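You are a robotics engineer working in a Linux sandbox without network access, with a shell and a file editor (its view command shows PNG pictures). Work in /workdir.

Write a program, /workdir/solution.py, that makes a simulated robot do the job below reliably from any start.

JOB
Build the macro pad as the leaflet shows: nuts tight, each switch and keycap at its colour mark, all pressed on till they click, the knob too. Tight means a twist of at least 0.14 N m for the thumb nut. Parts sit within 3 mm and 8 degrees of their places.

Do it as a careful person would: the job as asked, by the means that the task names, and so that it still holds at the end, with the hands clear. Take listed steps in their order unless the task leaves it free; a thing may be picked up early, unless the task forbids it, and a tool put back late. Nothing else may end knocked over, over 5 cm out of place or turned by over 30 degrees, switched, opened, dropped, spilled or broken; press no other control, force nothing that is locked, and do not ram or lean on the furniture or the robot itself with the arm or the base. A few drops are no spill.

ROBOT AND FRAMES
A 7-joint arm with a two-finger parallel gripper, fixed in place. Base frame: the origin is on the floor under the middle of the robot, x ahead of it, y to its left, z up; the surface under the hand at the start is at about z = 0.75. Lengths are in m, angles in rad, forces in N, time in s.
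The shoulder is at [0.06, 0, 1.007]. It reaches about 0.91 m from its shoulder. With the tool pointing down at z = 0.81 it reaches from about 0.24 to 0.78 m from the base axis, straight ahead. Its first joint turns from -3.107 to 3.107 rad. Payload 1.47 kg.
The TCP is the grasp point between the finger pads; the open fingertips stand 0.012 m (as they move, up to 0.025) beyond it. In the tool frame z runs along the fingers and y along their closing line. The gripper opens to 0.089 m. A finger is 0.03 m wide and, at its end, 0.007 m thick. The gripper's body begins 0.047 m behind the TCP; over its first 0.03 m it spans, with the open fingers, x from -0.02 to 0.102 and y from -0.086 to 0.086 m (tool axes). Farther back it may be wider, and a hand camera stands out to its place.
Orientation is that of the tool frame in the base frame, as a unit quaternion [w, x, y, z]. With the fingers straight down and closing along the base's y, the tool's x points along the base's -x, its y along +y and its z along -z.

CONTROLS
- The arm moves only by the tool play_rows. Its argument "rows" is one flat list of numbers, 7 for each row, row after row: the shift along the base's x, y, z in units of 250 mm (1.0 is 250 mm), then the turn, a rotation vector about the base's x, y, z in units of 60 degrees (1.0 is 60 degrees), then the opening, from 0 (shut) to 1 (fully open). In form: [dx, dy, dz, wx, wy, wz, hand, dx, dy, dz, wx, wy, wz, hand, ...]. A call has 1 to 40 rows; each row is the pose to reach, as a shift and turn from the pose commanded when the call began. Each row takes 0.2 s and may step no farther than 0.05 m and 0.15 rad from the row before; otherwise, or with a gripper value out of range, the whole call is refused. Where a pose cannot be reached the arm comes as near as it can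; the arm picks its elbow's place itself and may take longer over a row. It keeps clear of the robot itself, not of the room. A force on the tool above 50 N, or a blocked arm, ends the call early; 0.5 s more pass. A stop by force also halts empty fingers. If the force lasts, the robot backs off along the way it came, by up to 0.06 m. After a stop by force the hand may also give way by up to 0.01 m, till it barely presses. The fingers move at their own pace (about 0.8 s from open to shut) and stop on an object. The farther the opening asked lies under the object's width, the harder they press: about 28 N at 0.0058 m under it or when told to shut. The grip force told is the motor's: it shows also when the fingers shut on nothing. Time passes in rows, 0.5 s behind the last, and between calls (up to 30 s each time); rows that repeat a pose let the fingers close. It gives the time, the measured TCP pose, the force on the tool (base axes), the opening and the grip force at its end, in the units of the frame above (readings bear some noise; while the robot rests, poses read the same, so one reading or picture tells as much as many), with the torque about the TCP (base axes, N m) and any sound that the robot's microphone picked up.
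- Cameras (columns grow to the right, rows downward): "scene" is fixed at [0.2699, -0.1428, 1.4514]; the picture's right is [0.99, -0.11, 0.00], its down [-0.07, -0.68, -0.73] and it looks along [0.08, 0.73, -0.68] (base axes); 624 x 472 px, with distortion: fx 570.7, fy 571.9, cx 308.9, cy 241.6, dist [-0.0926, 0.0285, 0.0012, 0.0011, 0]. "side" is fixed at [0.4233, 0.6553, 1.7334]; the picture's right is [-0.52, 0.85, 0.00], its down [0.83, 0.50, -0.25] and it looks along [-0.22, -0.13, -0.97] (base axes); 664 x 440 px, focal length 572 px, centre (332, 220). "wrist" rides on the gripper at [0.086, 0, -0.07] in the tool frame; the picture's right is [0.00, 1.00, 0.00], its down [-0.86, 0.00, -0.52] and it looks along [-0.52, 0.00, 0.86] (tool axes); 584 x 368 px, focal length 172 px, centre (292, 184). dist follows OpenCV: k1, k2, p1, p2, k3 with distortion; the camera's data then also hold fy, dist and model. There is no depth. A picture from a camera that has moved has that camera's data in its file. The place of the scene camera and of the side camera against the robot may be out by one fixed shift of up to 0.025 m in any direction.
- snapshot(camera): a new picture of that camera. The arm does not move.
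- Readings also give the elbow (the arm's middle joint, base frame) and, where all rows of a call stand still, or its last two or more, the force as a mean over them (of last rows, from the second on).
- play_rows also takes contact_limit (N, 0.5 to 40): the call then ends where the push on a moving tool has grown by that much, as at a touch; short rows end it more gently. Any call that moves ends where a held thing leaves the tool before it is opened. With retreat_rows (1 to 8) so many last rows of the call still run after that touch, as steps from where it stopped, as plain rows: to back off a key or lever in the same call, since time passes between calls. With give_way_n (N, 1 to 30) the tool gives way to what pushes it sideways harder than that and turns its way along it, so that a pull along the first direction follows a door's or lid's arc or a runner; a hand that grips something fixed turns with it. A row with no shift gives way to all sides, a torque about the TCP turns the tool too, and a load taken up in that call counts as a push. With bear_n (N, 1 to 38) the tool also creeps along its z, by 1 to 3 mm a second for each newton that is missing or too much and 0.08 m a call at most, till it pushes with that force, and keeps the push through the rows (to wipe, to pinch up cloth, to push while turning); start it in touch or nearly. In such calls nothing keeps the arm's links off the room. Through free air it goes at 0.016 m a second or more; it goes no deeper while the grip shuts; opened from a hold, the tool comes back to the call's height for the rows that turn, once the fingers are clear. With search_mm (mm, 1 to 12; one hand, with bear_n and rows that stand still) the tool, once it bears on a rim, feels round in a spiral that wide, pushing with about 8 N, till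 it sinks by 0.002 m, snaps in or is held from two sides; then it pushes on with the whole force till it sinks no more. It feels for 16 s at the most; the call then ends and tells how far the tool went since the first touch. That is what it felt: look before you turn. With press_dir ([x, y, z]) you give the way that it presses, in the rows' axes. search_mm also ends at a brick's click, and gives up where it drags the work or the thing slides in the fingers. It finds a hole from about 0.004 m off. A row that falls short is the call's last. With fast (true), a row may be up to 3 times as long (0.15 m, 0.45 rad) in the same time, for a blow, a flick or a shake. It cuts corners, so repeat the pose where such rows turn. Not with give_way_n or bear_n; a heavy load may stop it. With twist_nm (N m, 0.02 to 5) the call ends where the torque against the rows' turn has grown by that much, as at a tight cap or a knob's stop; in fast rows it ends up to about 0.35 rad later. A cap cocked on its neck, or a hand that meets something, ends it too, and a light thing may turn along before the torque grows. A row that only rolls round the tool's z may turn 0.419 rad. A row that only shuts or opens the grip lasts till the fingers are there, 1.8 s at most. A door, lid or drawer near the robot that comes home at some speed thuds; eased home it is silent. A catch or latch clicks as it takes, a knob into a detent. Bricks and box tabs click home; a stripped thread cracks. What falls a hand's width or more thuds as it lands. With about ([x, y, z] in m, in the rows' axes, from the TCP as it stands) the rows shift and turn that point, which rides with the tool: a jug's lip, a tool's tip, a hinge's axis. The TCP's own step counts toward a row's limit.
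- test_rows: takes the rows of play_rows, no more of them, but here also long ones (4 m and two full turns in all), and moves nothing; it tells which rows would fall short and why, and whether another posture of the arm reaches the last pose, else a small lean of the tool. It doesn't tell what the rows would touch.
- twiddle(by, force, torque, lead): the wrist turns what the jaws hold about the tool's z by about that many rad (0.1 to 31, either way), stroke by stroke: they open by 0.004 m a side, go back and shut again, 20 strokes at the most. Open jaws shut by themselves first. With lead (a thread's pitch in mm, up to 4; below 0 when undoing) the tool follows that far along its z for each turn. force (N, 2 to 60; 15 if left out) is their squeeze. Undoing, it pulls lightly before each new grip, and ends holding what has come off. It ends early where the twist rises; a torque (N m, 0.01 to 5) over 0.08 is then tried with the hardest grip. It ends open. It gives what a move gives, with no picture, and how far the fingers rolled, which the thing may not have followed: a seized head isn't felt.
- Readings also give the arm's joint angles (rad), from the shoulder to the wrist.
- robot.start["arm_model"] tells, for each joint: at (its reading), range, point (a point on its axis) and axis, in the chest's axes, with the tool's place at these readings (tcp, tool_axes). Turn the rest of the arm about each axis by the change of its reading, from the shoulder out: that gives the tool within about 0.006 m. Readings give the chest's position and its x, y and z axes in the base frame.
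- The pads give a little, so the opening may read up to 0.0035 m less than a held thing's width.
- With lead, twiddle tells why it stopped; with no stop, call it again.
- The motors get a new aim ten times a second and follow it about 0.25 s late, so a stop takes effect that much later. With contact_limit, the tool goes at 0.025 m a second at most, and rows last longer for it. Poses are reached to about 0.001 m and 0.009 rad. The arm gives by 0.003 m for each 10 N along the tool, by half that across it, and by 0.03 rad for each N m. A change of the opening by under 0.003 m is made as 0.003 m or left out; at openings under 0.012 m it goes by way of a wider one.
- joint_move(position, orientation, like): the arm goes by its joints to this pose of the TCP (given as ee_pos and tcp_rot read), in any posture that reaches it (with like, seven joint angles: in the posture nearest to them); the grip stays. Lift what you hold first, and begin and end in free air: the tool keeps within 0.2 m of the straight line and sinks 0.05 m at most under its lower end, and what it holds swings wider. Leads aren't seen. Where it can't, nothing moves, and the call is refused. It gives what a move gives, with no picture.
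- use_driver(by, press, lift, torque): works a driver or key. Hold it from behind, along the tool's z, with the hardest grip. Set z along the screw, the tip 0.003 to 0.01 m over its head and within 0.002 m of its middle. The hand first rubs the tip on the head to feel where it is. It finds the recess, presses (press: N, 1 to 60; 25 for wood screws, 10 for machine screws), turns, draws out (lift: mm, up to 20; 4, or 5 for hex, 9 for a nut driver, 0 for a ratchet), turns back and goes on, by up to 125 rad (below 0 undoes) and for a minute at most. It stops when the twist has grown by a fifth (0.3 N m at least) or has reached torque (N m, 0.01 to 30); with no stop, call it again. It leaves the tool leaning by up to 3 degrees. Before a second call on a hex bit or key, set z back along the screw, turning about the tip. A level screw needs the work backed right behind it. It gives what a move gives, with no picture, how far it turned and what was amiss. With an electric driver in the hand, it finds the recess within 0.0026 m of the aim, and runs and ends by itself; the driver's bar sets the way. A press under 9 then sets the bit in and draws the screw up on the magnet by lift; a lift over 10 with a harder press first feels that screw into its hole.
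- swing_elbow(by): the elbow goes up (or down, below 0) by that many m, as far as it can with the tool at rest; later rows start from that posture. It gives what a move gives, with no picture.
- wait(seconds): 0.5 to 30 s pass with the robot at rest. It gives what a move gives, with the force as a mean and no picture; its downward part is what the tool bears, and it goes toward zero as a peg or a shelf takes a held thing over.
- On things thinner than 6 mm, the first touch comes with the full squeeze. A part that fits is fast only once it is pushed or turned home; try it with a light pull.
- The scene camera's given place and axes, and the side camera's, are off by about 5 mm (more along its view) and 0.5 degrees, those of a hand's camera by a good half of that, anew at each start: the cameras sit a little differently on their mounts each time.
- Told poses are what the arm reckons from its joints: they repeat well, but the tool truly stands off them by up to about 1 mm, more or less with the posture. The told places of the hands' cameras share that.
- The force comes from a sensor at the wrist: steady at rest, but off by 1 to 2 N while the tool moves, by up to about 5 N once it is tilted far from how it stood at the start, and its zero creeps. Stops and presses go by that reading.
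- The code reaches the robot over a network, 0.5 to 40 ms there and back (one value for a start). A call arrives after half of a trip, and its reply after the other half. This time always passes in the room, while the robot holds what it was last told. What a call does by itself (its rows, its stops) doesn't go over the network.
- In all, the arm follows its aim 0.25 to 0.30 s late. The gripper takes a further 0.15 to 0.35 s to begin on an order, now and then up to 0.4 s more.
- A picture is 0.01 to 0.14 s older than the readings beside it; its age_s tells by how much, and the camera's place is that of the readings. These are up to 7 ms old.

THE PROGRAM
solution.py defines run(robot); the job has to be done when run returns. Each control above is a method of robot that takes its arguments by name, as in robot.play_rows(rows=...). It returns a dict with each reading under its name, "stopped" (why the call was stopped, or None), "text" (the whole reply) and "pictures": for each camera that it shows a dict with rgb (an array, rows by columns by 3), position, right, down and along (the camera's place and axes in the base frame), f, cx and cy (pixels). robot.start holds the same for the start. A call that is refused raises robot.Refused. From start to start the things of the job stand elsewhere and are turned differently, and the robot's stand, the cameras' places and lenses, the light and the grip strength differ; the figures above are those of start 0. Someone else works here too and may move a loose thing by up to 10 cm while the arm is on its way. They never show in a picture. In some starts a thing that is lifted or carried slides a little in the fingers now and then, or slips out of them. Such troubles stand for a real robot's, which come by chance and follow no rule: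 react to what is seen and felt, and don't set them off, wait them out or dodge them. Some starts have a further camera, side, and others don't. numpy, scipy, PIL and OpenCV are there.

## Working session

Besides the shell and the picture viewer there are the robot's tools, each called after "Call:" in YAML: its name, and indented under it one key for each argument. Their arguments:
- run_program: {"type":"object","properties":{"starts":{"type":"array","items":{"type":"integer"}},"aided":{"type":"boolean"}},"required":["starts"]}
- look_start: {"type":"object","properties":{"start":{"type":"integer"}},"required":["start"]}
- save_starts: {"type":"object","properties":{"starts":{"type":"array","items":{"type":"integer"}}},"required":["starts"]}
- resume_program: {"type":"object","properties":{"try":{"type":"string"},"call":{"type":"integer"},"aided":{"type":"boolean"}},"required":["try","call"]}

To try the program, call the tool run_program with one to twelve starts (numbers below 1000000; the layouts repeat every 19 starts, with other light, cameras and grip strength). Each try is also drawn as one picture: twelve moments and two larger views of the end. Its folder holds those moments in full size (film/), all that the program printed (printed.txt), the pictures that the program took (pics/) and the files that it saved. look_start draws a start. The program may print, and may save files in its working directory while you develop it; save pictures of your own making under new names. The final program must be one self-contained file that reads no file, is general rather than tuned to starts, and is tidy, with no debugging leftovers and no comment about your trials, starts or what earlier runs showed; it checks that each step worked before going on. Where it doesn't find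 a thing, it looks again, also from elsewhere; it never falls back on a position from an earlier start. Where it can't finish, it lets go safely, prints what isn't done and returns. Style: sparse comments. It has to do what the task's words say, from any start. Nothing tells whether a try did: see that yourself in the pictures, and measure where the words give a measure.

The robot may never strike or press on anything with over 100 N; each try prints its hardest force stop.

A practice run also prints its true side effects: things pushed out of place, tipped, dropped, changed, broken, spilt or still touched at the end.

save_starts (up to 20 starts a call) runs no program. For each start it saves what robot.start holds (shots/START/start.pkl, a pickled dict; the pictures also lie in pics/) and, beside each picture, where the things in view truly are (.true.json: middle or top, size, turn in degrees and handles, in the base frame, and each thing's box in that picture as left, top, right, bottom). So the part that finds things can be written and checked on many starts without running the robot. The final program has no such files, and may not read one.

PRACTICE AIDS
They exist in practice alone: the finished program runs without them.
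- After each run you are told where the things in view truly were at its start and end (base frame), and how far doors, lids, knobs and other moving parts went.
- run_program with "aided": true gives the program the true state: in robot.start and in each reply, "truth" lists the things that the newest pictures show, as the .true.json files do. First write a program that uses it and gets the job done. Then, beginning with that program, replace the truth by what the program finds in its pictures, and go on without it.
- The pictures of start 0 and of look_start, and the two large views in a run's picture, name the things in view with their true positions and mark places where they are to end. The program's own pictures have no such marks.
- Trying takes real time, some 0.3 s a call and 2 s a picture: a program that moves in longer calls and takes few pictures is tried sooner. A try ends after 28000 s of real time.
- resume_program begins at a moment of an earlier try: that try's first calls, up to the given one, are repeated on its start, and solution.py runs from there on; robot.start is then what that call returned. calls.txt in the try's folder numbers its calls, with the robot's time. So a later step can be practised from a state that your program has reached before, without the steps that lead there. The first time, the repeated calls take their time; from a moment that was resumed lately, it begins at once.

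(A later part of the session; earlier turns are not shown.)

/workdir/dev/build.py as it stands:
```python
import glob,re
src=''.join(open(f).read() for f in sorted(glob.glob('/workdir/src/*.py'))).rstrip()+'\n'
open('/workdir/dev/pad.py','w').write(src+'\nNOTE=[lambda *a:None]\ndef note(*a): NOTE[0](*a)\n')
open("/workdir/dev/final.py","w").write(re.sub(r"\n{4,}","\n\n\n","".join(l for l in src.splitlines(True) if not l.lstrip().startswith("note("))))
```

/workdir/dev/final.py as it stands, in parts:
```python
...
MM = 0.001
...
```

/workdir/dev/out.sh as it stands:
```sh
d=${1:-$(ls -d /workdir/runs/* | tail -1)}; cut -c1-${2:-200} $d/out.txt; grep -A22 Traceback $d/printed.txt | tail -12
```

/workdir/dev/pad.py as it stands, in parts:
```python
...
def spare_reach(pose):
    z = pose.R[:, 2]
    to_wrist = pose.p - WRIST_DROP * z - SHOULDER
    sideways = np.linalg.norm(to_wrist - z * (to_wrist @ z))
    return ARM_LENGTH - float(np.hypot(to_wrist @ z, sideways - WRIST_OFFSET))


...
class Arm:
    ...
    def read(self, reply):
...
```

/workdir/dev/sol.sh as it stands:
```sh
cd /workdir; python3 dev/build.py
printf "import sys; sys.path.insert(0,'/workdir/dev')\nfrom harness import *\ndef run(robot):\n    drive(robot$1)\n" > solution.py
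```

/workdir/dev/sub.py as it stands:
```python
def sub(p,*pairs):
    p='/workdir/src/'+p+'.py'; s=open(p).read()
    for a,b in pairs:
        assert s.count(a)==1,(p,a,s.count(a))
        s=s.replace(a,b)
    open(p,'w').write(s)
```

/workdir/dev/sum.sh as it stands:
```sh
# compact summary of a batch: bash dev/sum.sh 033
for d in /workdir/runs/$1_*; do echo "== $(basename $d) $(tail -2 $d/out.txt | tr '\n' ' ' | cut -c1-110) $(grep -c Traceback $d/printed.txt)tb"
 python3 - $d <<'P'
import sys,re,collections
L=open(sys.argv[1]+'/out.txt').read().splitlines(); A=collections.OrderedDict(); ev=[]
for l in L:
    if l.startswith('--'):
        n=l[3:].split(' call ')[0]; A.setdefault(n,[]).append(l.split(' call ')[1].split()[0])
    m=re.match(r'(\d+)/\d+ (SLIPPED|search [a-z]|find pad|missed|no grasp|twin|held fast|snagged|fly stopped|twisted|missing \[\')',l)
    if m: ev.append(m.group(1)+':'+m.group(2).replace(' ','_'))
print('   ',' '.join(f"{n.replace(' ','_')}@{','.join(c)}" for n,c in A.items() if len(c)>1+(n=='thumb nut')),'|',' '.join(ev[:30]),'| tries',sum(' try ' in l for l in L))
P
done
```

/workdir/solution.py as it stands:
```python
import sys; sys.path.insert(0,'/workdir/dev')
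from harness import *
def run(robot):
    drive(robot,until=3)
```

Call:
run_program:
  starts: [419,438,409,410,429]

```text
start 419: the program ran to its end; ended at 448 s after 305 calls; force stops 0; side effects: none; picture: runs/078_start419/film.png
truly, at the start (base frame, m): circuit board middle [0.253, 0.667, 0.773], turned 143.0 degrees; spacer frame middle [0.225, 0.579, 0.766], turned -45.0 degrees; switch plate middle [0.21, 0.674, 0.764], turned 134.0 degrees; thumb nut middle [0.649, 0.398, 0.761], turned -45.0 degrees; thumb nut middle [0.66, 0.31, 0.761], turned -51.0 degrees; red key switch middle [0.525, 0.418, 0.764], turned -123.0 degrees; orange key switch middle [0.374, 0.561, 0.764], turned 92.0 degrees; yellow key switch middle [0.583, 0.336, 0.764], turned -45.0 degrees; green key switch middle [0.425, 0.477, 0.764], turned 47.0 degrees; blue key switch middle [0.548, 0.325, 0.764], turned 151.0 degrees; purple key switch middle [0.477, 0.442, 0.764], turned -45.0 degrees; red keycap middle [0.385, 0.455, 0.761], turned -152.0 degrees; orange keycap middle [0.474, 0.287, 0.761], turned 3.0 degrees; yellow keycap middle [0.438, 0.407, 0.761], turned 30.0 degrees; green keycap middle [0.534, 0.287, 0.761], turned -45.0 degrees; blue keycap middle [0.334, 0.434, 0.761], turned -17.0 degrees
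truly, at the end (base frame, m): circuit board middle [0.53, 0.516, 0.779], turned -45.0 degrees; spacer frame middle [0.531, 0.516, 0.774], turned -45.0 degrees; switch plate middle [0.53, 0.517, 0.777], turned -45.0 degrees; thumb nut middle [0.649, 0.398, 0.761], turned -45.0 degrees; thumb nut middle [0.66, 0.31, 0.761], turned -51.0 degrees; red key switch middle [0.525, 0.418, 0.764], turned -123.0 degrees; orange key switch middle [0.374, 0.561, 0.764], turned 92.0 degrees; yellow key switch middle [0.583, 0.336, 0.764], turned -45.0 degrees; green key switch middle [0.454, 0.525, 0.764], turned 9.0 degrees; blue key switch middle [0.548, 0.325, 0.764], turned 151.0 degrees; purple key switch middle [0.477, 0.442, 0.764], turned -45.0 degrees; red keycap middle [0.385, 0.455, 0.761], turned -152.0 degrees; orange keycap middle [0.475, 0.287, 0.761], turned 3.0 degrees; yellow keycap middle [0.438, 0.407, 0.761], turned 30.0 degrees; green keycap middle [0.534, 0.287, 0.761], turned -45.0 degrees; blue keycap middle [0.334, 0.435, 0.761], turned -17.0 degrees

start 438: the program ran to its end; ended at 416 s after 276 calls; force stops 0; side effects: none; picture: runs/078_start438/film.png
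truly, at the start (base frame, m): circuit board middle [0.253, 0.667, 0.773], turned 143.0 degrees; spacer frame middle [0.225, 0.579, 0.766], turned -45.0 degrees; switch plate middle [0.21, 0.674, 0.764], turned 134.0 degrees; thumb nut middle [0.649, 0.398, 0.761], turned -45.0 degrees; thumb nut middle [0.66, 0.31, 0.761], turned -51.0 degrees; red key switch middle [0.525, 0.418, 0.764], turned -123.0 degrees; orange key switch middle [0.374, 0.561, 0.764], turned 92.0 degrees; yellow key switch middle [0.583, 0.336, 0.764], turned -45.0 degrees; green key switch middle [0.425, 0.477, 0.764], turned 47.0 degrees; blue key switch middle [0.548, 0.325, 0.764], turned 151.0 degrees; purple key switch middle [0.477, 0.442, 0.764], turned -45.0 degrees; red keycap middle [0.385, 0.455, 0.761], turned -152.0 degrees; orange keycap middle [0.474, 0.287, 0.761], turned 3.0 degrees; yellow keycap middle [0.438, 0.407, 0.761], turned 30.0 degrees; green keycap middle [0.534, 0.287, 0.761], turned -45.0 degrees; blue keycap middle [0.334, 0.434, 0.761], turned -17.0 degrees
truly, at the end (base frame, m): circuit board middle [0.53, 0.516, 0.779], turned -45.0 degrees; spacer frame middle [0.531, 0.516, 0.774], turned -45.0 degrees; switch plate middle [0.531, 0.516, 0.777], turned -45.0 degrees; thumb nut middle [0.649, 0.398, 0.761], turned -45.0 degrees; thumb nut middle [0.66, 0.31, 0.761], turned -51.0 degrees; red key switch middle [0.525, 0.418, 0.764], turned -123.0 degrees; orange key switch middle [0.374, 0.561, 0.764], turned 92.0 degrees; yellow key switch middle [0.583, 0.336, 0.764], turned -45.0 degrees; green key switch middle [0.426, 0.477, 0.764], turned 47.0 degrees; blue key switch middle [0.548, 0.325, 0.764], turned 151.0 degrees; purple key switch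 middle [0.477, 0.442, 0.764], turned -45.0 degrees; red keycap middle [0.385, 0.455, 0.761], turned -152.0 degrees; orange keycap middle [0.474, 0.287, 0.761], turned 3.0 degrees; yellow keycap middle [0.438, 0.407, 0.761], turned 30.0 degrees; green keycap middle [0.534, 0.287, 0.761], turned -45.0 degrees; blue keycap middle [0.334, 0.434, 0.761], turned -17.0 degrees

start 409: the program ran to its end; ended at 201 s after 131 calls; force stops 0; side effects: none; picture: runs/078_start409/film.png
truly, at the start (base frame, m): circuit board middle [0.268, 0.708, 0.771], turned 37.0 degrees; spacer frame middle [0.276, 0.446, 0.764], turned 118.0 degrees; switch plate middle [0.251, 0.605, 0.765], turned -45.0 degrees; thumb nut middle [0.583, 0.329, 0.761], turned 114.0 degrees; thumb nut middle [0.672, 0.29, 0.761], turned 52.0 degrees; red key switch middle [0.465, 0.338, 0.764], turned 58.0 degrees; orange key switch middle [0.389, 0.492, 0.764], turned 172.0 degrees; yellow key switch middle [0.535, 0.278, 0.764], turned -165.0 degrees; green key switch middle [0.406, 0.442, 0.764], turned -45.0 degrees; blue key switch middle [0.513, 0.336, 0.764], turned -45.0 degrees; purple key switch middle [0.44, 0.363, 0.764], turned -65.0 degrees; red keycap middle [0.357, 0.393, 0.761], turned -45.0 degrees; orange keycap middle [0.424, 0.236, 0.759], turned -13.0 degrees; yellow keycap middle [0.392, 0.357, 0.761], turned -45.0 degrees; green keycap middle [0.492, 0.231, 0.761], turned -77.0 degrees; blue keycap middle [0.285, 0.432, 0.761], turned 14.0 degrees
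truly, at the end (base frame, m): circuit board middle [0.494, 0.481, 0.779], turned -45.0 degrees; spacer frame middle [0.495, 0.48, 0.774], turned -45.0 degrees; switch plate middle [0.495, 0.48, 0.777], turned -45.0 degrees; thumb nut middle [0.583, 0.329, 0.761], turned 114.0 degrees; thumb nut middle [0.672, 0.29, 0.761], turned 52.0 degrees; red key switch middle [0.465, 0.338, 0.764], turned 58.0 degrees; orange key switch middle [0.389, 0.492, 0.764], turned 172.0 degrees; yellow key switch middle [0.535, 0.278, 0.764], turned -165.0 degrees; green key switch middle [0.406, 0.442, 0.764], turned -45.0 degrees; blue key switch middle [0.513, 0.336, 0.764], turned -45.0 degrees; purple key switch middle [0.44, 0.363, 0.764], turned -65.0 degrees; red keycap middle [0.357, 0.393, 0.761], turned -45.0 degrees; orange keycap middle [0.424, 0.236, 0.759], turned -14.0 degrees; yellow keycap middle [0.392, 0.357, 0.761], turned -45.0 degrees; green keycap middle [0.492, 0.231, 0.761], turned -77.0 degrees; blue keycap middle [0.285, 0.432, 0.761], turned 14.0 degrees

start 410: the program ran to its end; ended at 225 s after 149 calls; force stops 0; side effects: none; picture: runs/078_start410/film.png
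truly, at the start (base frame, m): circuit board middle [0.163, 0.61, 0.775], turned -47.0 degrees; spacer frame middle [0.119, 0.543, 0.766], turned -45.0 degrees; switch plate middle [0.18, 0.605, 0.765], turned -45.0 degrees; thumb nut middle [0.543, 0.362, 0.761], turned -45.0 degrees; thumb nut middle [0.579, 0.288, 0.761], turned 75.0 degrees; red key switch middle [0.379, 0.355, 0.764], turned -107.0 degrees; orange key switch middle [0.3, 0.477, 0.764], turned -45.0 degrees; yellow key switch middle [0.477, 0.301, 0.764], turned -45.0 degrees; green key switch middle [0.336, 0.457, 0.764], turned 101.0 degrees; blue key switch middle [0.431, 0.318, 0.764], turned 109.0 degrees; purple key switch middle [0.409, 0.424, 0.764], turned -153.0 degrees; red keycap middle [0.286, 0.393, 0.761], turned -45.0 degrees; orange keycap middle [0.385, 0.258, 0.761], turned 172.0 degrees; yellow keycap middle [0.254, 0.337, 0.759], turned -177.0 degrees; green keycap middle [0.402, 0.214, 0.761], turned -13.0 degrees; blue keycap middle [0.208, 0.395, 0.761], turned 62.0 degrees
truly, at the end (base frame, m): circuit board middle [0.425, 0.481, 0.779], turned -45.0 degrees; spacer frame middle [0.424, 0.48, 0.774], turned -45.0 degrees; switch plate middle [0.424, 0.481, 0.777], turned -45.0 degrees; thumb nut middle [0.543, 0.362, 0.761], turned -45.0 degrees; thumb nut middle [0.579, 0.288, 0.761], turned 75.0 degrees; red key switch middle [0.379, 0.355, 0.764], turned -107.0 degrees; orange key switch middle [0.3, 0.477, 0.764], turned -45.0 degrees; yellow key switch middle [0.477, 0.301, 0.764], turned -45.0 degrees; green key switch middle [0.336, 0.457, 0.764], turned 101.0 degrees; blue key switch middle [0.431, 0.318, 0.764], turned 109.0 degrees; purple key switch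 middle [0.409, 0.424, 0.764], turned -153.0 degrees; red keycap middle [0.286, 0.393, 0.761], turned -45.0 degrees; orange keycap middle [0.385, 0.258, 0.761], turned 172.0 degrees; yellow keycap middle [0.254, 0.337, 0.759], turned -177.0 degrees; green keycap middle [0.402, 0.214, 0.761], turned -13.0 degrees; blue keycap middle [0.208, 0.395, 0.761], turned 62.0 degrees

start 429: the program ran to its end; ended at 252 s after 174 calls; force stops 0; side effects: none; picture: runs/078_start429/film.png
truly, at the start (base frame, m): circuit board middle [0.163, 0.61, 0.775], turned -47.0 degrees; spacer frame middle [0.119, 0.543, 0.766], turned -45.0 degrees; switch plate middle [0.18, 0.605, 0.765], turned -45.0 degrees; thumb nut middle [0.543, 0.362, 0.761], turned -45.0 degrees; thumb nut middle [0.579, 0.288, 0.761], turned 75.0 degrees; red key switch middle [0.379, 0.355, 0.764], turned -107.0 degrees; orange key switch middle [0.3, 0.477, 0.764], turned -45.0 degrees; yellow key switch middle [0.477, 0.301, 0.764], turned -45.0 degrees; green key switch middle [0.336, 0.457, 0.764], turned 101.0 degrees; blue key switch middle [0.431, 0.318, 0.764], turned 109.0 degrees; purple key switch middle [0.409, 0.424, 0.764], turned -153.0 degrees; red keycap middle [0.286, 0.393, 0.761], turned -45.0 degrees; orange keycap middle [0.385, 0.258, 0.761], turned 172.0 degrees; yellow keycap middle [0.254, 0.337, 0.759], turned -177.0 degrees; green keycap middle [0.402, 0.214, 0.761], turned -13.0 degrees; blue keycap middle [0.208, 0.395, 0.761], turned 62.0 degrees
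truly, at the end (base frame, m): circuit board middle [0.425, 0.481, 0.779], turned -45.0 degrees; spacer frame middle [0.425, 0.481, 0.774], turned -45.0 degrees; switch plate middle [0.425, 0.481, 0.777], turned -45.0 degrees; thumb nut middle [0.543, 0.362, 0.761], turned -45.0 degrees; thumb nut middle [0.579, 0.288, 0.761], turned 75.0 degrees; red key switch middle [0.379, 0.355, 0.764], turned -107.0 degrees; orange key switch middle [0.3, 0.477, 0.764], turned -45.0 degrees; yellow key switch middle [0.477, 0.301, 0.764], turned -45.0 degrees; green key switch middle [0.336, 0.457, 0.764], turned 101.0 degrees; blue key switch middle [0.431, 0.318, 0.764], turned 109.0 degrees; purple key switch middle [0.409, 0.424, 0.764], turned -153.0 degrees; red keycap middle [0.286, 0.393, 0.761], turned -45.0 degrees; orange keycap middle [0.385, 0.258, 0.761], turned 172.0 degrees; yellow keycap middle [0.254, 0.337, 0.759], turned -177.0 degrees; green keycap middle [0.402, 0.214, 0.761], turned -13.0 degrees; blue keycap middle [0.208, 0.395, 0.761], turned 62.0 degrees
```

```bash
cd /workdir; bash dev/sum.sh 078; for d in runs/078_*; do echo $d; bash dev/out.sh $d 110 | grep "grasp \|touched\|gripped" | head -12; done
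```

```text
== 078_start409 ALL DONE end 131 146s  0tb
     | 27:missing_[' | tries 4
== 078_start410 ALL DONE end 149 150s  0tb
     | 27:missing_[' 116:search_s | tries 4
== 078_start419 ALL DONE end 305 281s  0tb
    circuit_board@36,124,135,155 switch_plate@211,244,257,276 | 27:missing_[' 134:missed 232:search_s 243:missed 256:missed | tries 15
== 078_start429 ALL DONE end 174 173s  0tb
     | 27:missing_[' 109:find_pad 148:search_s | tries 4
== 078_start438 ALL DONE end 276 251s  0tb
    circuit_board@36,116 switch_plate@173,207,219,239 | 27:missing_[' 194:search_s 206:missed 218:missed | tries 16
runs/078_start409
40/18 grasp True 1.84 0.35 54.0m 64.0m [-7.1 0 24.8]y-0.0t[-0 -16]v
45/19 gripped 54.0m [-1.1 0.1 0.3] 0.0m
74/26 grasp True 0.0m 1.00 54.0m 64.0m [0 0 18.8]y-180.0t[0 0]v
78/27 touched [0.1 0.2 -3.2]mm 3.4m
80/27 gripped 54.0m [-0.6 -0.1 0.6] -1.2m
105/34 grasp True 0.0m 1.00 54.0m 64.0m [0 0 18.8]y180.0t[0 -0]v
110/35 gripped 54.0m [-0.2 0.4 1.3] -0.2m
runs/078_start410
40/18 grasp True 0.84 0.35 54.0m 64.0m [7.5 -0 26]y180.0t[0 16]v
44/19 touched [0.5 0.6 -2.2]mm 2.3m
46/19 gripped 54.1m [0.9 0.3 2.6] -1.3m
69/26 grasp True 0.0m 0.48 54.0m 64.0m [0 0 22.6]y-180.0t[0 -0]v
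74/27 gripped 54.1m [-0.2 -0.4 -0.2] -4.4m
120/44 grasp True 0.0m 1.00 54.0m 64.0m [-0 0 18.8]y-180.0t[-0 0]v
125/45 gripped 54.1m [0.1 -1 1.1] 0.6m
runs/078_start419
40/18 grasp True 0.84 0.35 54.0m 64.0m [7.5 -0 26.1]y180.0t[0 16]v
45/19 gripped 53.1m [-2.4 -0.3 3.9] -4.2m
128/29 grasp False 8.00 1.00 6.0m 16.0m [71.9 -4.6 30.3]y90.0t[15.8 -0.3]v
133/30 gripped 12.2m [-0.2 0 0.3] -0.4m
140/32 grasp False 9.00 1.00 7.2m 17.2m [72 -4.5 30.4]y59.1t[15.5 -0.1]v
144/33 touched [0.2 0.1 -0]mm 0.4m
146/33 gripped 6.1m [0 -0.9 1.4] -0.6m
159/36 grasp True 0.84 0.35 54.0m 64.0m [7.5 0 26.1]y-180.0t[-0 16]v
164/37 gripped 54.1m [-0.7 -0.8 4.9] -3.4m
187/44 grasp True 0.0m 0.48 54.0m 64.0m [0 -0 22.6]y180.0t[0 -0]v
192/45 gripped 54.1m [0.5 -0.4 3.2] -4.9m
236/62 grasp True 2.26 0.35 54.0m 60.0m [-12.3 0 27.7]y0.0t[0 -24]v
runs/078_start429
40/18 grasp True 0.84 0.35 54.0m 64.0m [7.5 0 26]y180.0t[0 16]v
44/19 touched [1 0.4 -2.3]mm 2.3m
46/19 gripped 53.9m [0.7 0.9 2.1] -1.0m
77/28 grasp True 0.0m 0.48 54.0m 64.0m [0 -0 22.6]y-180.0t[0 0]v
82/29 gripped 53.9m [-0.4 -0.5 1] -4.7m
152/57 grasp True 0.0m 1.00 54.0m 64.0m [0 0 18.8]y-180.0t[0 0]v
157/58 gripped 53.9m [-0.4 0.3 -0.6] 0.5m
runs/078_start438
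40/18 grasp True 0.84 0.35 54.0m 64.0m [7.5 0 26.1]y180.0t[0 16]v
45/19 gripped 52.8m [-1 -1.2 5.1] -3.7m
120/29 grasp True 0.84 0.35 54.0m 64.0m [7.5 0 26.1]y180.0t[0 16]v
125/30 gripped 54.0m [0.1 -0.7 0.3] -5.2m
149/37 grasp True 0.0m 0.48 54.0m 64.0m [0 -0 22.6]y-180.0t[-0 0]v
154/38 gripped 54.0m [0.3 -0.4 0.4] -4.6m
198/55 grasp True 1.44 0.35 54.0m 64.0m [-7.3 -0 27]y180.0t[0 16]v
203/56 touched [0.5 0 -2.8]mm 2.2m
205/56 gripped 45.6m [0.4 -0.5 1] -1.6m
212/58 grasp True 2.86 0.35 54.0m 60.0m [-27.3 -0 27.5]y-0.0t[0 -24]v
217/59 gripped 45.2m [-0.9 -2.7 4.1] -2.0m
224/61 grasp False 11.64 0.35 52.5m 62.5m [39.7 -4.3 17.8]y-3.9t[13.3 -16.2]v
```

```bash
cd /workdir; for s in 419 438; do bash dev/out.sh runs/078_start$s 125 | awk '/-- circuit board/{f=1} /-- spacer/{f=0} f' | head -42; done
```

```text
-- circuit board call 36 75s
40/18 confirm circuit board 0.81 [253.6 668.2 762.4]y143.0t[2.4 2.6]
40/18 grasp True 0.84 0.35 54.0m 64.0m [7.5 -0 26.1]y180.0t[0 16]v
43/19 hover 0.80 [-0.1 0.4 0]y-0.1t[-0 0]
45/19 gripped 53.1m [-2.4 -0.3 3.9] -4.2m
51/20 pad 0.56 0.58 [-0.4 0 0]y-0.1t[0 0]
55/21 in hand 0.82 [1.1 0.2 -5.1]y3.8t[10.4 5.1]
57/21 try [0 0 0]mm [0 0.3 -3.5]y0.1t[0 -0.1] [-0.5 0 0.6] True
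62/21 try [-0.8 -0.4 -0.9]mm [-1 -0.2 -3.4]y0.1t[0.1 -0.1] [-0.3 -0.1 0.7] True
65/21 try [0.4 -0.6 -0.4]mm [0.2 -0.6 -3.2]y0.1t[0.1 -0.1] [0 0.2 0.9] True
67/22 in hand 0.81 [0.8 0.1 0.2]y0.4t[1.4 -0.5]
69/22 try [1 0.4 -0.5]mm [1.3 1.1 -0]y-0.0t[0.1 -0.2] [-0.1 -0.1 0.6] True
74/22 try [-0.3 0.1 -2.5]mm [-0.6 0.3 -1.4]y-0.0t[0 -0.1] [-0.8 0.2 -0.5] True
79/22 try [-0.1 -0.5 -2.1]mm [-0.1 -0.3 -0.4]y-0.0t[0.1 -0] [-1.1 0.2 0.1] True
81/23 in hand 0.82 [0.1 -0.1 0]y-0.2t[-0.2 0]
85/23 try [-0.5 -0.7 -1.6]mm [-0.5 -0.6 -2.9]y0.1t[-0 0.2] [-0.2 0.1 0.3] True
90/23 try [0.5 0.1 -1.9]mm [0.8 -0.5 0.1]y0.1t[-0.3 -0.2] [-0.3 -0.4 0.4] True
95/23 try [-0 0 -3.4]mm [-0.3 -0.2 -2.6]y-0.4t[0.3 -0.1] [-0.5 0 0.8] True
97/24 in hand 0.83 [0.1 -0.1 0.3]y0.3t[1.2 0.1]
101/24 try [-1.1 -0.2 -0.5]mm [-1.8 -0.7 -2.3]y-0.4t[0.1 0.2] [-0.4 -0.4 0.4] True
106/24 try [-1.1 -0.2 -0.5]mm [-1.5 -0.5 -2.5]y0.0t[-0.2 -0.1] [-0.1 0.2 0.6] True
111/24 try [-1.1 -0.1 -2.1]mm [-1.1 -0.4 -2.3]y-0.3t[0.1 -0.1] [-0.1 -0.1 0.2] True
114/25 in hand 0.74 [-0.4 -0 -0.8]y-0.3t[-1.8 0.3]
114/25 set down [293.1 669.3 782.2]y135.8t[7.6 7.8]v
124/27 stray spacer 0.47 [235.1 579.8 767.9]y-45.3t[0.3 -0.2]
124/27 stray spacer 0.46 [236.2 580 768.4]y-45.4t[0.4 -0.3]
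124/27 stray switch plate 0.31 [776 506.6 767.9]y-44.4t[8.7 -7.5]
124/27 stray switch plate 0.22 [783 500.6 767.8]y-51.9t[2.5 -15.2]
-- circuit board call 124 149s
128/29 confirm circuit board 0.81 [290.2 674.5 764]y-44.9t[-11.1 11.4]
128/29 grasp False 8.00 1.00 6.0m 16.0m [71.9 -4.6 30.3]y90.0t[15.8 -0.3]v
131/30 hover 0.76 [-0.2 -0.2 -0.1]y-0.2t[0 0]
133/30 gripped 12.2m [-0.2 0 0.3] -0.4m
134/30 missed -0.4m
-- circuit board call 135 159s
140/32 confirm circuit board 0.83 [290.8 674.6 764.2]y-45.0t[-10.9 11]
140/32 grasp False 9.00 1.00 7.2m 17.2m [72 -4.5 30.4]y59.1t[15.5 -0.1]v
143/33 hover 0.70 [0.2 0 0]y0.1t[-0 -0]
144/33 touched [0.2 0.1 -0]mm 0.4m
146/33 gripped 6.1m [0 -0.9 1.4] -0.6m
149/34 in hand 0.83 [2.7 -2.4 -1]y1.2t[6.6 9.5]
149/34 set down [320.5 622.3 796.4]y15.0t[1.1 -4.1]v
-- circuit board call 36 72s
40/18 confirm circuit board 0.80 [252.6 668.2 763]y143.2t[2.3 2.8]
40/18 grasp True 0.84 0.35 54.0m 64.0m [7.5 0 26.1]y180.0t[0 16]v
43/19 hover 0.80 [-0.1 0.5 0]y-0.0t[-0 0]
45/19 gripped 52.8m [-1 -1.2 5.1] -3.7m
51/20 pad 0.51 0.64 [0.5 0.1 0]y-0.1t[0 0]
55/21 in hand 0.78 [-0 -0.2 -5]y4.1t[11.9 5.6]
57/21 try [0 0 0]mm [-0.2 0.5 -3.6]y-0.1t[-0.1 -0.2] [0.1 0.4 1.2] True
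62/21 try [-0 -0.4 0.6]mm [-0.3 -0.3 -3.7]y0.0t[-0.1 -0.2] [0.1 0.1 0.8] True
65/21 try [1 -0 0.5]mm [0.5 0 -3.5]y-0.1t[-0.1 -0.2] [0.4 0.1 0.7] True
67/22 in hand 0.78 [1.3 -0.2 -0.2]y0.4t[0.8 -0.5]
69/22 try [-1.3 0.2 -0.1]mm [-1.2 -0.2 -2.7]y-0.1t[-0 -0.2] [-0.3 0.1 0.8] True
72/22 try [-0.7 0.8 2.2]mm [-0.6 0.7 -0.8]y0.1t[-0.1 -0.1] [-0.3 -0.6 -0.3] True
77/22 try [-0.2 -0.5 -0.8]mm [0.2 -0.6 0.4]y-0.4t[0.3 0.2] [0.1 -0.4 1.1] True
79/23 in hand 0.78 [-0.2 0.1 0.3]y-0.1t[-0.2 -0.5]
83/23 try [-0 0.1 2.6]mm [-0.4 -0.9 -2.7]y0.5t[-0.3 -0.2] [0.1 0.3 1.2] True
86/23 try [-0.2 -0.2 2]mm [-0.4 -0 -2.6]y0.0t[-0.1 0.1] [-0.5 -0.4 0.9] True
89/23 try [0 -0.6 0.4]mm [0.5 -0.9 0.3]y0.0t[-0 0] [-0.3 -0.3 1.8] True
91/24 in hand 0.77 [-0.3 -0.4 -0.2]y0.0t[-0.1 -0.1]
95/24 try [0.2 0.1 3.5]mm [1 -0.2 0.4]y0.5t[0.1 0] [-0.5 -0.2 0.7] True
100/24 try [-0.7 -0.1 2.4]mm [-0.2 -0.4 -2.6]y-0.0t[0.1 0.1] [0 -0.2 1.1] True
103/24 try [0.3 0.3 2.5]mm [-0.1 0.5 -1]y-0.0t[0.1 0.1] [-0.4 -0.1 -0.8] True
106/25 in hand 0.71 [0.2 0.3 0.4]y-0.1t[-0.4 -0.5]
106/25 set down [274.6 652.2 790.3]y136.2t[8.3 8.6]v
116/27 stray spacer 0.43 [230.4 578.7 767.1]y-44.9t[0.1 -0.1]
116/27 stray spacer 0.43 [231.4 578.8 767.6]y-44.9t[0.2 -0.1]
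116/27 stray switch plate 0.24 [758.8 510.9 774.5]y-44.4t[3.9 -3.1]
116/27 stray switch plate 0.21 [780.8 502.2 766.8]y-49.9t[3.6 -12.8]
-- circuit board call 116 140s
120/29 confirm circuit board 0.79 [271 656.2 765]y-45.2t[0.5 0.7]
120/29 grasp True 0.84 0.35 54.0m 64.0m [7.5 0 26.1]y180.0t[0 16]v
123/30 hover 0.70 [0.7 0.3 0]y-0.1t[0 0]
125/30 gripped 54.0m [0.1 -0.7 0.3] -5.2m
130/31 pad 0.49 0.65 [0.5 0 0]y-0.2t[0 0]
134/32 in hand 0.73 [0.2 -0.2 0.5]y-0.0t[0 0.7]
137/32 try [0 0 0]mm [0.1 -0.3 -10.5]y0.1t[0.1 -0.1] [0.1 -0.3 0] False
138/33 in hand 0.72 [1.7 0.3 0.4]y0.1t[-0.3 -1.2]
145/35 confirm circuit board 0.56 [530.1 516.3 769.8]y-44.7t[0.7 -0.6]
145/35 BUILT circuit board
```

```bash
cd /workdir; python3 - <<'E'
import glob,re
for d in sorted(glob.glob('runs/0[4-7]*')):
    try: L=open(d+'/out.txt').read().splitlines()
    except: continue
    blocks=[];cur=None
    for l in L:
        if l.startswith('--'): cur=[l]; blocks.append(cur)
        elif cur is not None: cur.append(l)
    for b in blocks:
        if not re.match(r'-- (circuit|spacer|switch plate)',b[0]): continue
        n=sum(' try ' in l for l in b)
        h=[re.search(r't\[(\S+) (\S+)\]',l) for l in b if 'in hand' in l]
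        if n and h and abs(float(h[0].group(1)))>3.5: print(d[5:],b[0][3:20],h[0].groups(),n,'BUILT' if any('BUILT' in l for l in b) else '-')
E
```

```text
046_start144 circuit board cal ('-4.3', '-0.2') 12 -
058_start229 switch plate call ('4', '-0.4') 1 BUILT
058_start234 circuit board cal ('-4.4', '-0.9') 4 BUILT
078_start419 circuit board cal ('10.4', '5.1') 12 -
078_start438 circuit board cal ('11.9', '5.6') 12 -
```

```bash
cd /workdir; python3 - <<'E'
import sys; sys.path.insert(0,'dev')
from sub import sub
sub('i_job',('''            if spare_reach(target) < -2 * MM:
''','''            # a layer that sits aslant between the pads leaves one finger in the base's way
            if spare_reach(target) < -2 * MM or abs(target.R[2, 1]) > 0.12:
'''))
E
bash dev/sol.sh ""; python3 dev/lint.py | tail -1
```

```text
longest 149 comments 32
```

Call:
run_program:
  starts: [411,412,413,414,415,416,457]

```text
start 411: the program ran to its end; ended at 1297 s after 829 calls; force stops 0; side effects: none; picture: runs/079_start411/film.png
truly, at the start (base frame, m): circuit board middle [0.269, 0.615, 0.773], turned -45.0 degrees; spacer frame middle [0.15, 0.52, 0.766], turned 142.0 degrees; switch plate middle [0.215, 0.569, 0.765], turned -45.0 degrees; thumb nut middle [0.583, 0.299, 0.761], turned 148.0 degrees; thumb nut middle [0.677, 0.298, 0.76], turned 150.0 degrees; red key switch middle [0.428, 0.32, 0.764], turned -132.0 degrees; orange key switch middle [0.336, 0.442, 0.764], turned -45.0 degrees; yellow key switch middle [0.513, 0.265, 0.764], turned -45.0 degrees; green key switch middle [0.373, 0.456, 0.764], turned 52.0 degrees; blue key switch middle [0.501, 0.298, 0.764], turned 65.0 degrees; purple key switch middle [0.372, 0.375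, 0.764], turned 125.0 degrees; red keycap middle [0.322, 0.357, 0.761], turned -45.0 degrees; orange keycap middle [0.438, 0.241, 0.761], turned 100.0 degrees; yellow keycap middle [0.302, 0.302, 0.761], turned 3.0 degrees; green keycap middle [0.481, 0.218, 0.761], turned -139.0 degrees; blue keycap middle [0.243, 0.396, 0.761], turned 168.0 degrees
truly, at the end (base frame, m): circuit board middle [0.459, 0.443, 0.779], turned -46.0 degrees; spacer frame middle [0.459, 0.443, 0.774], turned -46.0 degrees; switch plate middle [0.459, 0.443, 0.776], turned -46.0 degrees; thumb nut middle [0.535, 0.376, 0.783], turned -175.0 degrees; thumb nut middle [0.394, 0.521, 0.783], turned -145.0 degrees; red key switch middle [0.409, 0.495, 0.78], turned -136.0 degrees; orange key switch middle [0.425, 0.478, 0.78], turned -46.0 degrees; yellow key switch middle [0.44, 0.462, 0.78], turned -46.0 degrees; green key switch middle [0.456, 0.446, 0.78], turned 134.0 degrees; blue key switch middle [0.472, 0.43, 0.78], turned 44.0 degrees; purple key switch middle [0.487, 0.414, 0.78], turned 134.0 degrees; red keycap middle [0.409, 0.495, 0.79], turned -46.0 degrees; orange keycap middle [0.425, 0.478, 0.79], turned 134.0 degrees; yellow keycap middle [0.44, 0.462, 0.79], turned 134.0 degrees; green keycap middle [0.456, 0.446, 0.79], turned 44.0 degrees; blue keycap middle [0.472, 0.43, 0.79], turned -46.0 degrees

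start 412: the program ran to its end; ended at 1142 s after 714 calls; force stops 0; side effects: none; picture: runs/079_start412/film.png
truly, at the start (base frame, m): circuit board middle [0.238, 0.797, 0.765], turned 106.0 degrees; spacer frame middle [0.119, 0.614, 0.766], turned -45.0 degrees; switch plate middle [0.18, 0.675, 0.765], turned -45.0 degrees; thumb nut middle [0.529, 0.414, 0.761], turned -113.0 degrees; thumb nut middle [0.619, 0.36, 0.761], turned 6.0 degrees; red key switch middle [0.399, 0.461, 0.764], turned 141.0 degrees; orange key switch middle [0.292, 0.567, 0.764], turned -171.0 degrees; yellow key switch middle [0.503, 0.362, 0.764], turned -119.0 degrees; green key switch middle [0.317, 0.54, 0.764], turned 66.0 degrees; blue key switch middle [0.461, 0.42, 0.764], turned 112.0 degrees; purple key switch middle [0.349, 0.471, 0.764], turned 126.0 degrees; red keycap middle [0.26, 0.451, 0.761], turned -78.0 degrees; orange keycap middle [0.423, 0.374, 0.761], turned -66.0 degrees; yellow keycap middle [0.305, 0.412, 0.761], turned -150.0 degrees; green keycap middle [0.462, 0.321, 0.761], turned -61.0 degrees; blue keycap middle [0.259, 0.533, 0.761], turned -16.0 degrees
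truly, at the end (base frame, m): circuit board middle [0.424, 0.551, 0.779], turned -45.0 degrees; spacer frame middle [0.424, 0.551, 0.774], turned -45.0 degrees; switch plate middle [0.424, 0.551, 0.776], turned -45.0 degrees; thumb nut middle [0.501, 0.485, 0.783], turned -77.0 degrees; thumb nut middle [0.358, 0.627, 0.783], turned 174.0 degrees; red key switch middle [0.373, 0.601, 0.78], turned -44.0 degrees; orange key switch middle [0.389, 0.585, 0.78], turned 136.0 degrees; yellow key switch middle [0.405, 0.569, 0.78], turned -44.0 degrees; green key switch middle [0.421, 0.554, 0.78], turned 46.0 degrees; blue key switch middle [0.437, 0.538, 0.78], turned 136.0 degrees; purple key switch middle [0.453, 0.522, 0.78], turned -135.0 degrees; red keycap middle [0.373, 0.601, 0.79], turned 46.0 degrees; orange keycap middle [0.389, 0.585, 0.79], turned -45.0 degrees; yellow keycap middle [0.405, 0.569, 0.79], turned -135.0 degrees; green keycap middle [0.421, 0.554, 0.79], turned -45.0 degrees; blue keycap middle [0.437, 0.538, 0.79], turned 136.0 degrees

start 413: the program ran to its end; ended at 1052 s after 689 calls; force stops 0; side effects: none; picture: runs/079_start413/film.png
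truly, at the start (base frame, m): circuit board middle [0.2, 0.644, 0.772], turned 159.0 degrees; spacer frame middle [0.119, 0.472, 0.766], turned -45.0 degrees; switch plate middle [0.18, 0.534, 0.765], turned -45.0 degrees; thumb nut middle [0.527, 0.307, 0.761], turned -136.0 degrees; thumb nut middle [0.601, 0.235, 0.761], turned 173.0 degrees; red key switch middle [0.422, 0.287, 0.764], turned -131.0 degrees; orange key switch middle [0.312, 0.445, 0.764], turned -180.0 degrees; yellow key switch middle [0.475, 0.219, 0.764], turned -43.0 degrees; green key switch middle [0.349, 0.39, 0.764], turned 168.0 degrees; blue key switch middle [0.442, 0.265, 0.764], turned -45.0 degrees; purple key switch middle [0.398, 0.34, 0.764], turned 24.0 degrees; red keycap middle [0.303, 0.341, 0.761], turned -179.0 degrees; orange keycap middle [0.368, 0.202, 0.761], turned -144.0 degrees; yellow keycap middle [0.322, 0.287, 0.761], turned -45.0 degrees; green keycap middle [0.414, 0.178, 0.761], turned -14.0 degrees; blue keycap middle [0.226, 0.376, 0.761], turned 17.0 degrees
truly, at the end (base frame, m): circuit board middle [0.425, 0.41, 0.779], turned -46.0 degrees; spacer frame middle [0.425, 0.409, 0.774], turned -46.0 degrees; switch plate middle [0.425, 0.409, 0.776], turned -46.0 degrees; thumb nut middle [0.501, 0.343, 0.783], turned -154.0 degrees; thumb nut middle [0.359, 0.488, 0.783], turned -103.0 degrees; red key switch middle [0.374, 0.461, 0.78], turned 44.0 degrees; orange key switch middle [0.39, 0.445, 0.78], turned -46.0 degrees; yellow key switch middle [0.406, 0.428, 0.78], turned 134.0 degrees; green key switch middle [0.421, 0.412, 0.78], turned -136.0 degrees; blue key switch middle [0.437, 0.396, 0.78], turned -46.0 degrees; purple key switch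 middle [0.453, 0.38, 0.78], turned 134.0 degrees; red keycap middle [0.374, 0.461, 0.79], turned -135.0 degrees; orange keycap middle [0.39, 0.445, 0.79], turned -135.0 degrees; yellow keycap middle [0.406, 0.428, 0.79], turned -46.0 degrees; green keycap middle [0.421, 0.412, 0.79], turned 134.0 degrees; blue keycap middle [0.437, 0.396, 0.79], turned 134.0 degrees

start 414: the program ran to its end; ended at 1582 s after 1172 calls; force stops 0; side effects: none; picture: runs/079_start414/film.png
truly, at the start (base frame, m): circuit board middle [0.194, 0.522, 0.775], turned 137.0 degrees; spacer frame middle [0.119, 0.472, 0.766], turned -45.0 degrees; switch plate middle [0.18, 0.534, 0.765], turned -45.0 degrees; thumb nut middle [0.543, 0.292, 0.761], turned -45.0 degrees; thumb nut middle [0.629, 0.259, 0.761], turned 45.0 degrees; red key switch middle [0.376, 0.289, 0.764], turned 104.0 degrees; orange key switch middle [0.302, 0.43, 0.764], turned 140.0 degrees; yellow key switch middle [0.505, 0.201, 0.764], turned -80.0 degrees; green key switch middle [0.318, 0.355, 0.764], turned 170.0 degrees; blue key switch middle [0.426, 0.23, 0.764], turned 41.0 degrees; purple key switch middle [0.407, 0.352, 0.764], turned 176.0 degrees; red keycap middle [0.286, 0.322, 0.761], turned -45.0 degrees; orange keycap middle [0.388, 0.162, 0.761], turned 92.0 degrees; yellow keycap middle [0.275, 0.268, 0.761], turned -20.0 degrees; green keycap middle [0.411, 0.122, 0.761], turned 130.0 degrees; blue keycap middle [0.234, 0.308, 0.761], turned 72.0 degrees
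truly, at the end (base frame, m): circuit board middle [0.423, 0.409, 0.779], turned -45.0 degrees; spacer frame middle [0.423, 0.409, 0.774], turned -45.0 degrees; switch plate middle [0.423, 0.409, 0.776], turned -46.0 degrees; thumb nut middle [0.5, 0.343, 0.783], turned 21.0 degrees; thumb nut middle [0.358, 0.487, 0.783], turned -94.0 degrees; red key switch middle [0.373, 0.461, 0.78], turned 134.0 degrees; orange key switch middle [0.345, 0.438, 0.764], turned 141.0 degrees; yellow key switch middle [0.505, 0.202, 0.764], turned -80.0 degrees; green key switch middle [0.318, 0.355, 0.764], turned 169.0 degrees; blue key switch middle [0.427, 0.23, 0.764], turned 41.0 degrees; purple key switch middle [0.407, 0.352, 0.764], turned 176.0 degrees; red keycap middle [0.287, 0.322, 0.761], turned -45.0 degrees; orange keycap middle [0.389, 0.163, 0.761], turned 92.0 degrees; yellow keycap middle [0.275, 0.269, 0.761], turned -20.0 degrees; green keycap middle [0.411, 0.123, 0.761], turned 130.0 degrees; blue keycap middle [0.234, 0.308, 0.761], turned 72.0 degrees

start 415: the program ran to its end; ended at 1111 s after 716 calls; force stops 0; side effects: none; picture: runs/079_start415/film.png
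truly, at the start (base frame, m): circuit board middle [0.111, 0.779, 0.771], turned 104.0 degrees; spacer frame middle [0.012, 0.578, 0.766], turned -45.0 degrees; switch plate middle [0.078, 0.63, 0.765], turned 140.0 degrees; thumb nut middle [0.5, 0.411, 0.76], turned 41.0 degrees; thumb nut middle [0.479, 0.355, 0.761], turned -45.0 degrees; red key switch middle [0.3, 0.407, 0.764], turned -45.0 degrees; orange key switch middle [0.177, 0.524, 0.764], turned -19.0 degrees; yellow key switch middle [0.412, 0.377, 0.764], turned 178.0 degrees; green key switch middle [0.203, 0.456, 0.764], turned 170.0 degrees; blue key switch middle [0.336, 0.371, 0.764], turned -45.0 degrees; purple key switch middle [0.265, 0.442, 0.764], turned -45.0 degrees; red keycap middle [0.145, 0.421, 0.761], turned 52.0 degrees; orange keycap middle [0.275, 0.286, 0.761], turned 143.0 degrees; yellow keycap middle [0.162, 0.371, 0.761], turned 76.0 degrees; green keycap middle [0.319, 0.302, 0.761], turned 28.0 degrees; blue keycap middle [0.102, 0.436, 0.761], turned 47.0 degrees
truly, at the end (base frame, m): circuit board middle [0.316, 0.517, 0.779], turned -45.0 degrees; spacer frame middle [0.318, 0.516, 0.774], turned -45.0 degrees; switch plate middle [0.318, 0.518, 0.776], turned -45.0 degrees; thumb nut middle [0.251, 0.594, 0.783], turned 72.0 degrees; thumb nut middle [0.395, 0.451, 0.783], turned 40.0 degrees; red key switch middle [0.267, 0.568, 0.78], turned -45.0 degrees; orange key switch middle [0.283, 0.552, 0.78], turned -45.0 degrees; yellow key switch middle [0.299, 0.537, 0.78], turned -135.0 degrees; green key switch middle [0.315, 0.521, 0.78], turned 135.0 degrees; blue key switch middle [0.331, 0.505, 0.78], turned -45.0 degrees; purple key switch middle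 [0.346, 0.489, 0.78], turned -45.0 degrees; red keycap middle [0.267, 0.568, 0.79], turned 45.0 degrees; orange keycap middle [0.283, 0.552, 0.79], turned 135.0 degrees; yellow keycap middle [0.299, 0.537, 0.79], turned -134.0 degrees; green keycap middle [0.315, 0.521, 0.79], turned 45.0 degrees; blue keycap middle [0.331, 0.505, 0.79], turned 45.0 degrees

start 416: the program ran to its end; ended at 1311 s after 857 calls; force stops 0; side effects: none; picture: runs/079_start416/film.png
truly, at the start (base frame, m): circuit board middle [0.201, 0.605, 0.769], turned -143.0 degrees; spacer frame middle [0.083, 0.437, 0.766], turned -45.0 degrees; switch plate middle [0.144, 0.498, 0.765], turned -45.0 degrees; thumb nut middle [0.486, 0.24, 0.761], turned 70.0 degrees; thumb nut middle [0.571, 0.24, 0.761], turned -134.0 degrees; red key switch middle [0.387, 0.284, 0.764], turned 53.0 degrees; orange key switch middle [0.269, 0.415, 0.764], turned -169.0 degrees; yellow key switch middle [0.426, 0.206, 0.764], turned -169.0 degrees; green key switch middle [0.333, 0.33, 0.764], turned -19.0 degrees; blue key switch middle [0.373, 0.247, 0.764], turned -57.0 degrees; purple key switch middle [0.321, 0.266, 0.764], turned -21.0 degrees; red keycap middle [0.207, 0.279, 0.761], turned 123.0 degrees; orange keycap middle [0.338, 0.165, 0.761], turned -156.0 degrees; yellow keycap middle [0.243, 0.212, 0.76], turned -156.0 degrees; green keycap middle [0.4, 0.099, 0.761], turned 121.0 degrees; blue keycap middle [0.229, 0.33, 0.761], turned -162.0 degrees
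truly, at the end (base frame, m): circuit board middle [0.389, 0.373, 0.779], turned -46.0 degrees; spacer frame middle [0.388, 0.372, 0.774], turned -46.0 degrees; switch plate middle [0.388, 0.372, 0.776], turned -46.0 degrees; thumb nut middle [0.465, 0.306, 0.783], turned 16.0 degrees; thumb nut middle [0.323, 0.45, 0.783], turned -9.0 degrees; red key switch middle [0.338, 0.423, 0.78], turned -136.0 degrees; orange key switch middle [0.354, 0.407, 0.78], turned -46.0 degrees; yellow key switch middle [0.37, 0.391, 0.78], turned -136.0 degrees; green key switch middle [0.385, 0.375, 0.78], turned 134.0 degrees; blue key switch middle [0.401, 0.359, 0.78], turned -46.0 degrees; purple key switch middle [0.417, 0.343, 0.78], turned -46.0 degrees; red keycap middle [0.338, 0.423, 0.79], turned 134.0 degrees; orange keycap middle [0.354, 0.407, 0.79], turned -137.0 degrees; yellow keycap middle [0.37, 0.391, 0.79], turned -136.0 degrees; green keycap middle [0.385, 0.375, 0.79], turned -46.0 degrees; blue keycap middle [0.401, 0.359, 0.79], turned -136.0 degrees

start 457: the program ran to its end; ended at 396 s after 246 calls; force stops 0; side effects: none; picture: runs/079_start457/film.png
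truly, at the start (base frame, m): circuit board middle [0.253, 0.667, 0.773], turned 143.0 degrees; spacer frame middle [0.225, 0.579, 0.766], turned -45.0 degrees; switch plate middle [0.21, 0.674, 0.764], turned 134.0 degrees; thumb nut middle [0.649, 0.398, 0.761], turned -45.0 degrees; thumb nut middle [0.66, 0.31, 0.761], turned -51.0 degrees; red key switch middle [0.525, 0.418, 0.764], turned -123.0 degrees; orange key switch middle [0.374, 0.561, 0.764], turned 92.0 degrees; yellow key switch middle [0.583, 0.336, 0.764], turned -45.0 degrees; green key switch middle [0.425, 0.477, 0.764], turned 47.0 degrees; blue key switch middle [0.548, 0.325, 0.764], turned 151.0 degrees; purple key switch middle [0.477, 0.442, 0.764], turned -45.0 degrees; red keycap middle [0.385, 0.455, 0.761], turned -152.0 degrees; orange keycap middle [0.474, 0.287, 0.761], turned 3.0 degrees; yellow keycap middle [0.438, 0.407, 0.761], turned 30.0 degrees; green keycap middle [0.534, 0.287, 0.761], turned -45.0 degrees; blue keycap middle [0.334, 0.434, 0.761], turned -17.0 degrees
truly, at the end (base frame, m): circuit board middle [0.529, 0.517, 0.779], turned -45.0 degrees; spacer frame middle [0.53, 0.515, 0.774], turned -45.0 degrees; switch plate middle [0.557, 0.543, 0.768], turned -45.0 degrees; thumb nut middle [0.649, 0.398, 0.761], turned -45.0 degrees; thumb nut middle [0.66, 0.31, 0.761], turned -51.0 degrees; red key switch middle [0.525, 0.418, 0.764], turned -123.0 degrees; orange key switch middle [0.374, 0.561, 0.764], turned 92.0 degrees; yellow key switch middle [0.583, 0.336, 0.764], turned -45.0 degrees; green key switch middle [0.426, 0.477, 0.764], turned 47.0 degrees; blue key switch middle [0.548, 0.325, 0.764], turned 151.0 degrees; purple key switch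 middle [0.477, 0.442, 0.764], turned -45.0 degrees; red keycap middle [0.385, 0.455, 0.761], turned -152.0 degrees; orange keycap middle [0.474, 0.287, 0.761], turned 3.0 degrees; yellow keycap middle [0.438, 0.407, 0.761], turned 30.0 degrees; green keycap middle [0.534, 0.287, 0.761], turned -45.0 degrees; blue keycap middle [0.334, 0.434, 0.761], turned -17.0 degrees
```

```bash
cd /workdir; bash dev/sum.sh 079
```

```text
== 079_start411 ALL DONE end 829 972s  0tb
    spacer@66,100 thumb_nut@131,262,281 blue_switch@501,514,540 purple_keycap@745,768 | 281:twisted 407:twin 407:search_o 471:search_g 514:SLIPPED 518:search_b 662:twisted 750:twisted | tries 3
== 079_start412 ALL DONE end 714 836s  0tb
    thumb_nut@120,200,219 orange_switch@348,356 | 361:search_o | tries 3
== 079_start413 ALL DONE end 689 747s  0tb
     | 632:twisted | tries 3
== 079_start414 STUCK the orange switch won't go on end 1172 1188s  0tb
    circuit_board@36,115,203,270,359,447,531,618,707 switch_plate@784,817,836 orange_switch@1113,1126,1131,1135,1139,1143,1147,1151,1155,1159,1163,1167 | 27:missing_[' 270:SLIPPED 352:twisted 805:search_s 816:missed 1118:search_o 1122:no_grasp 1131:no_grasp 1135:no_grasp 1139:no_grasp 1143:no_grasp 1147:no_grasp 1151:no_grasp 1155:no_grasp 1159:no_grasp 1163:no_grasp 1167:no_grasp 1171:no_grasp | tries 100
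== 079_start415 ALL DONE end 716 748s  0tb
    thumb_nut@136,214,233 purple_keycap@636,656 | 52:twisted 523:twisted | tries 5
== 079_start416 ALL DONE end 857 944s  0tb
    yellow_keycap@619,639 | 27:missing_[' 73:find_pad 197:twisted 205:twisted 221:twisted 229:twisted 532:search_p 703:twisted 778:search_k 782:search_k 786:search_k 790:search_k 816:search_k 820:search_k 824:search_k 826:twisted | tries 7
== 079_start457 STUCK the switch plate won't go on end 246 284s  0tb
    switch_plate@119,151,164,177,197,213,221,225,229,233,237,241 | 27:missing_[' 140:search_s 150:missed 163:missed 176:missed 213:SLIPPED 217:search_s | tries 6
```

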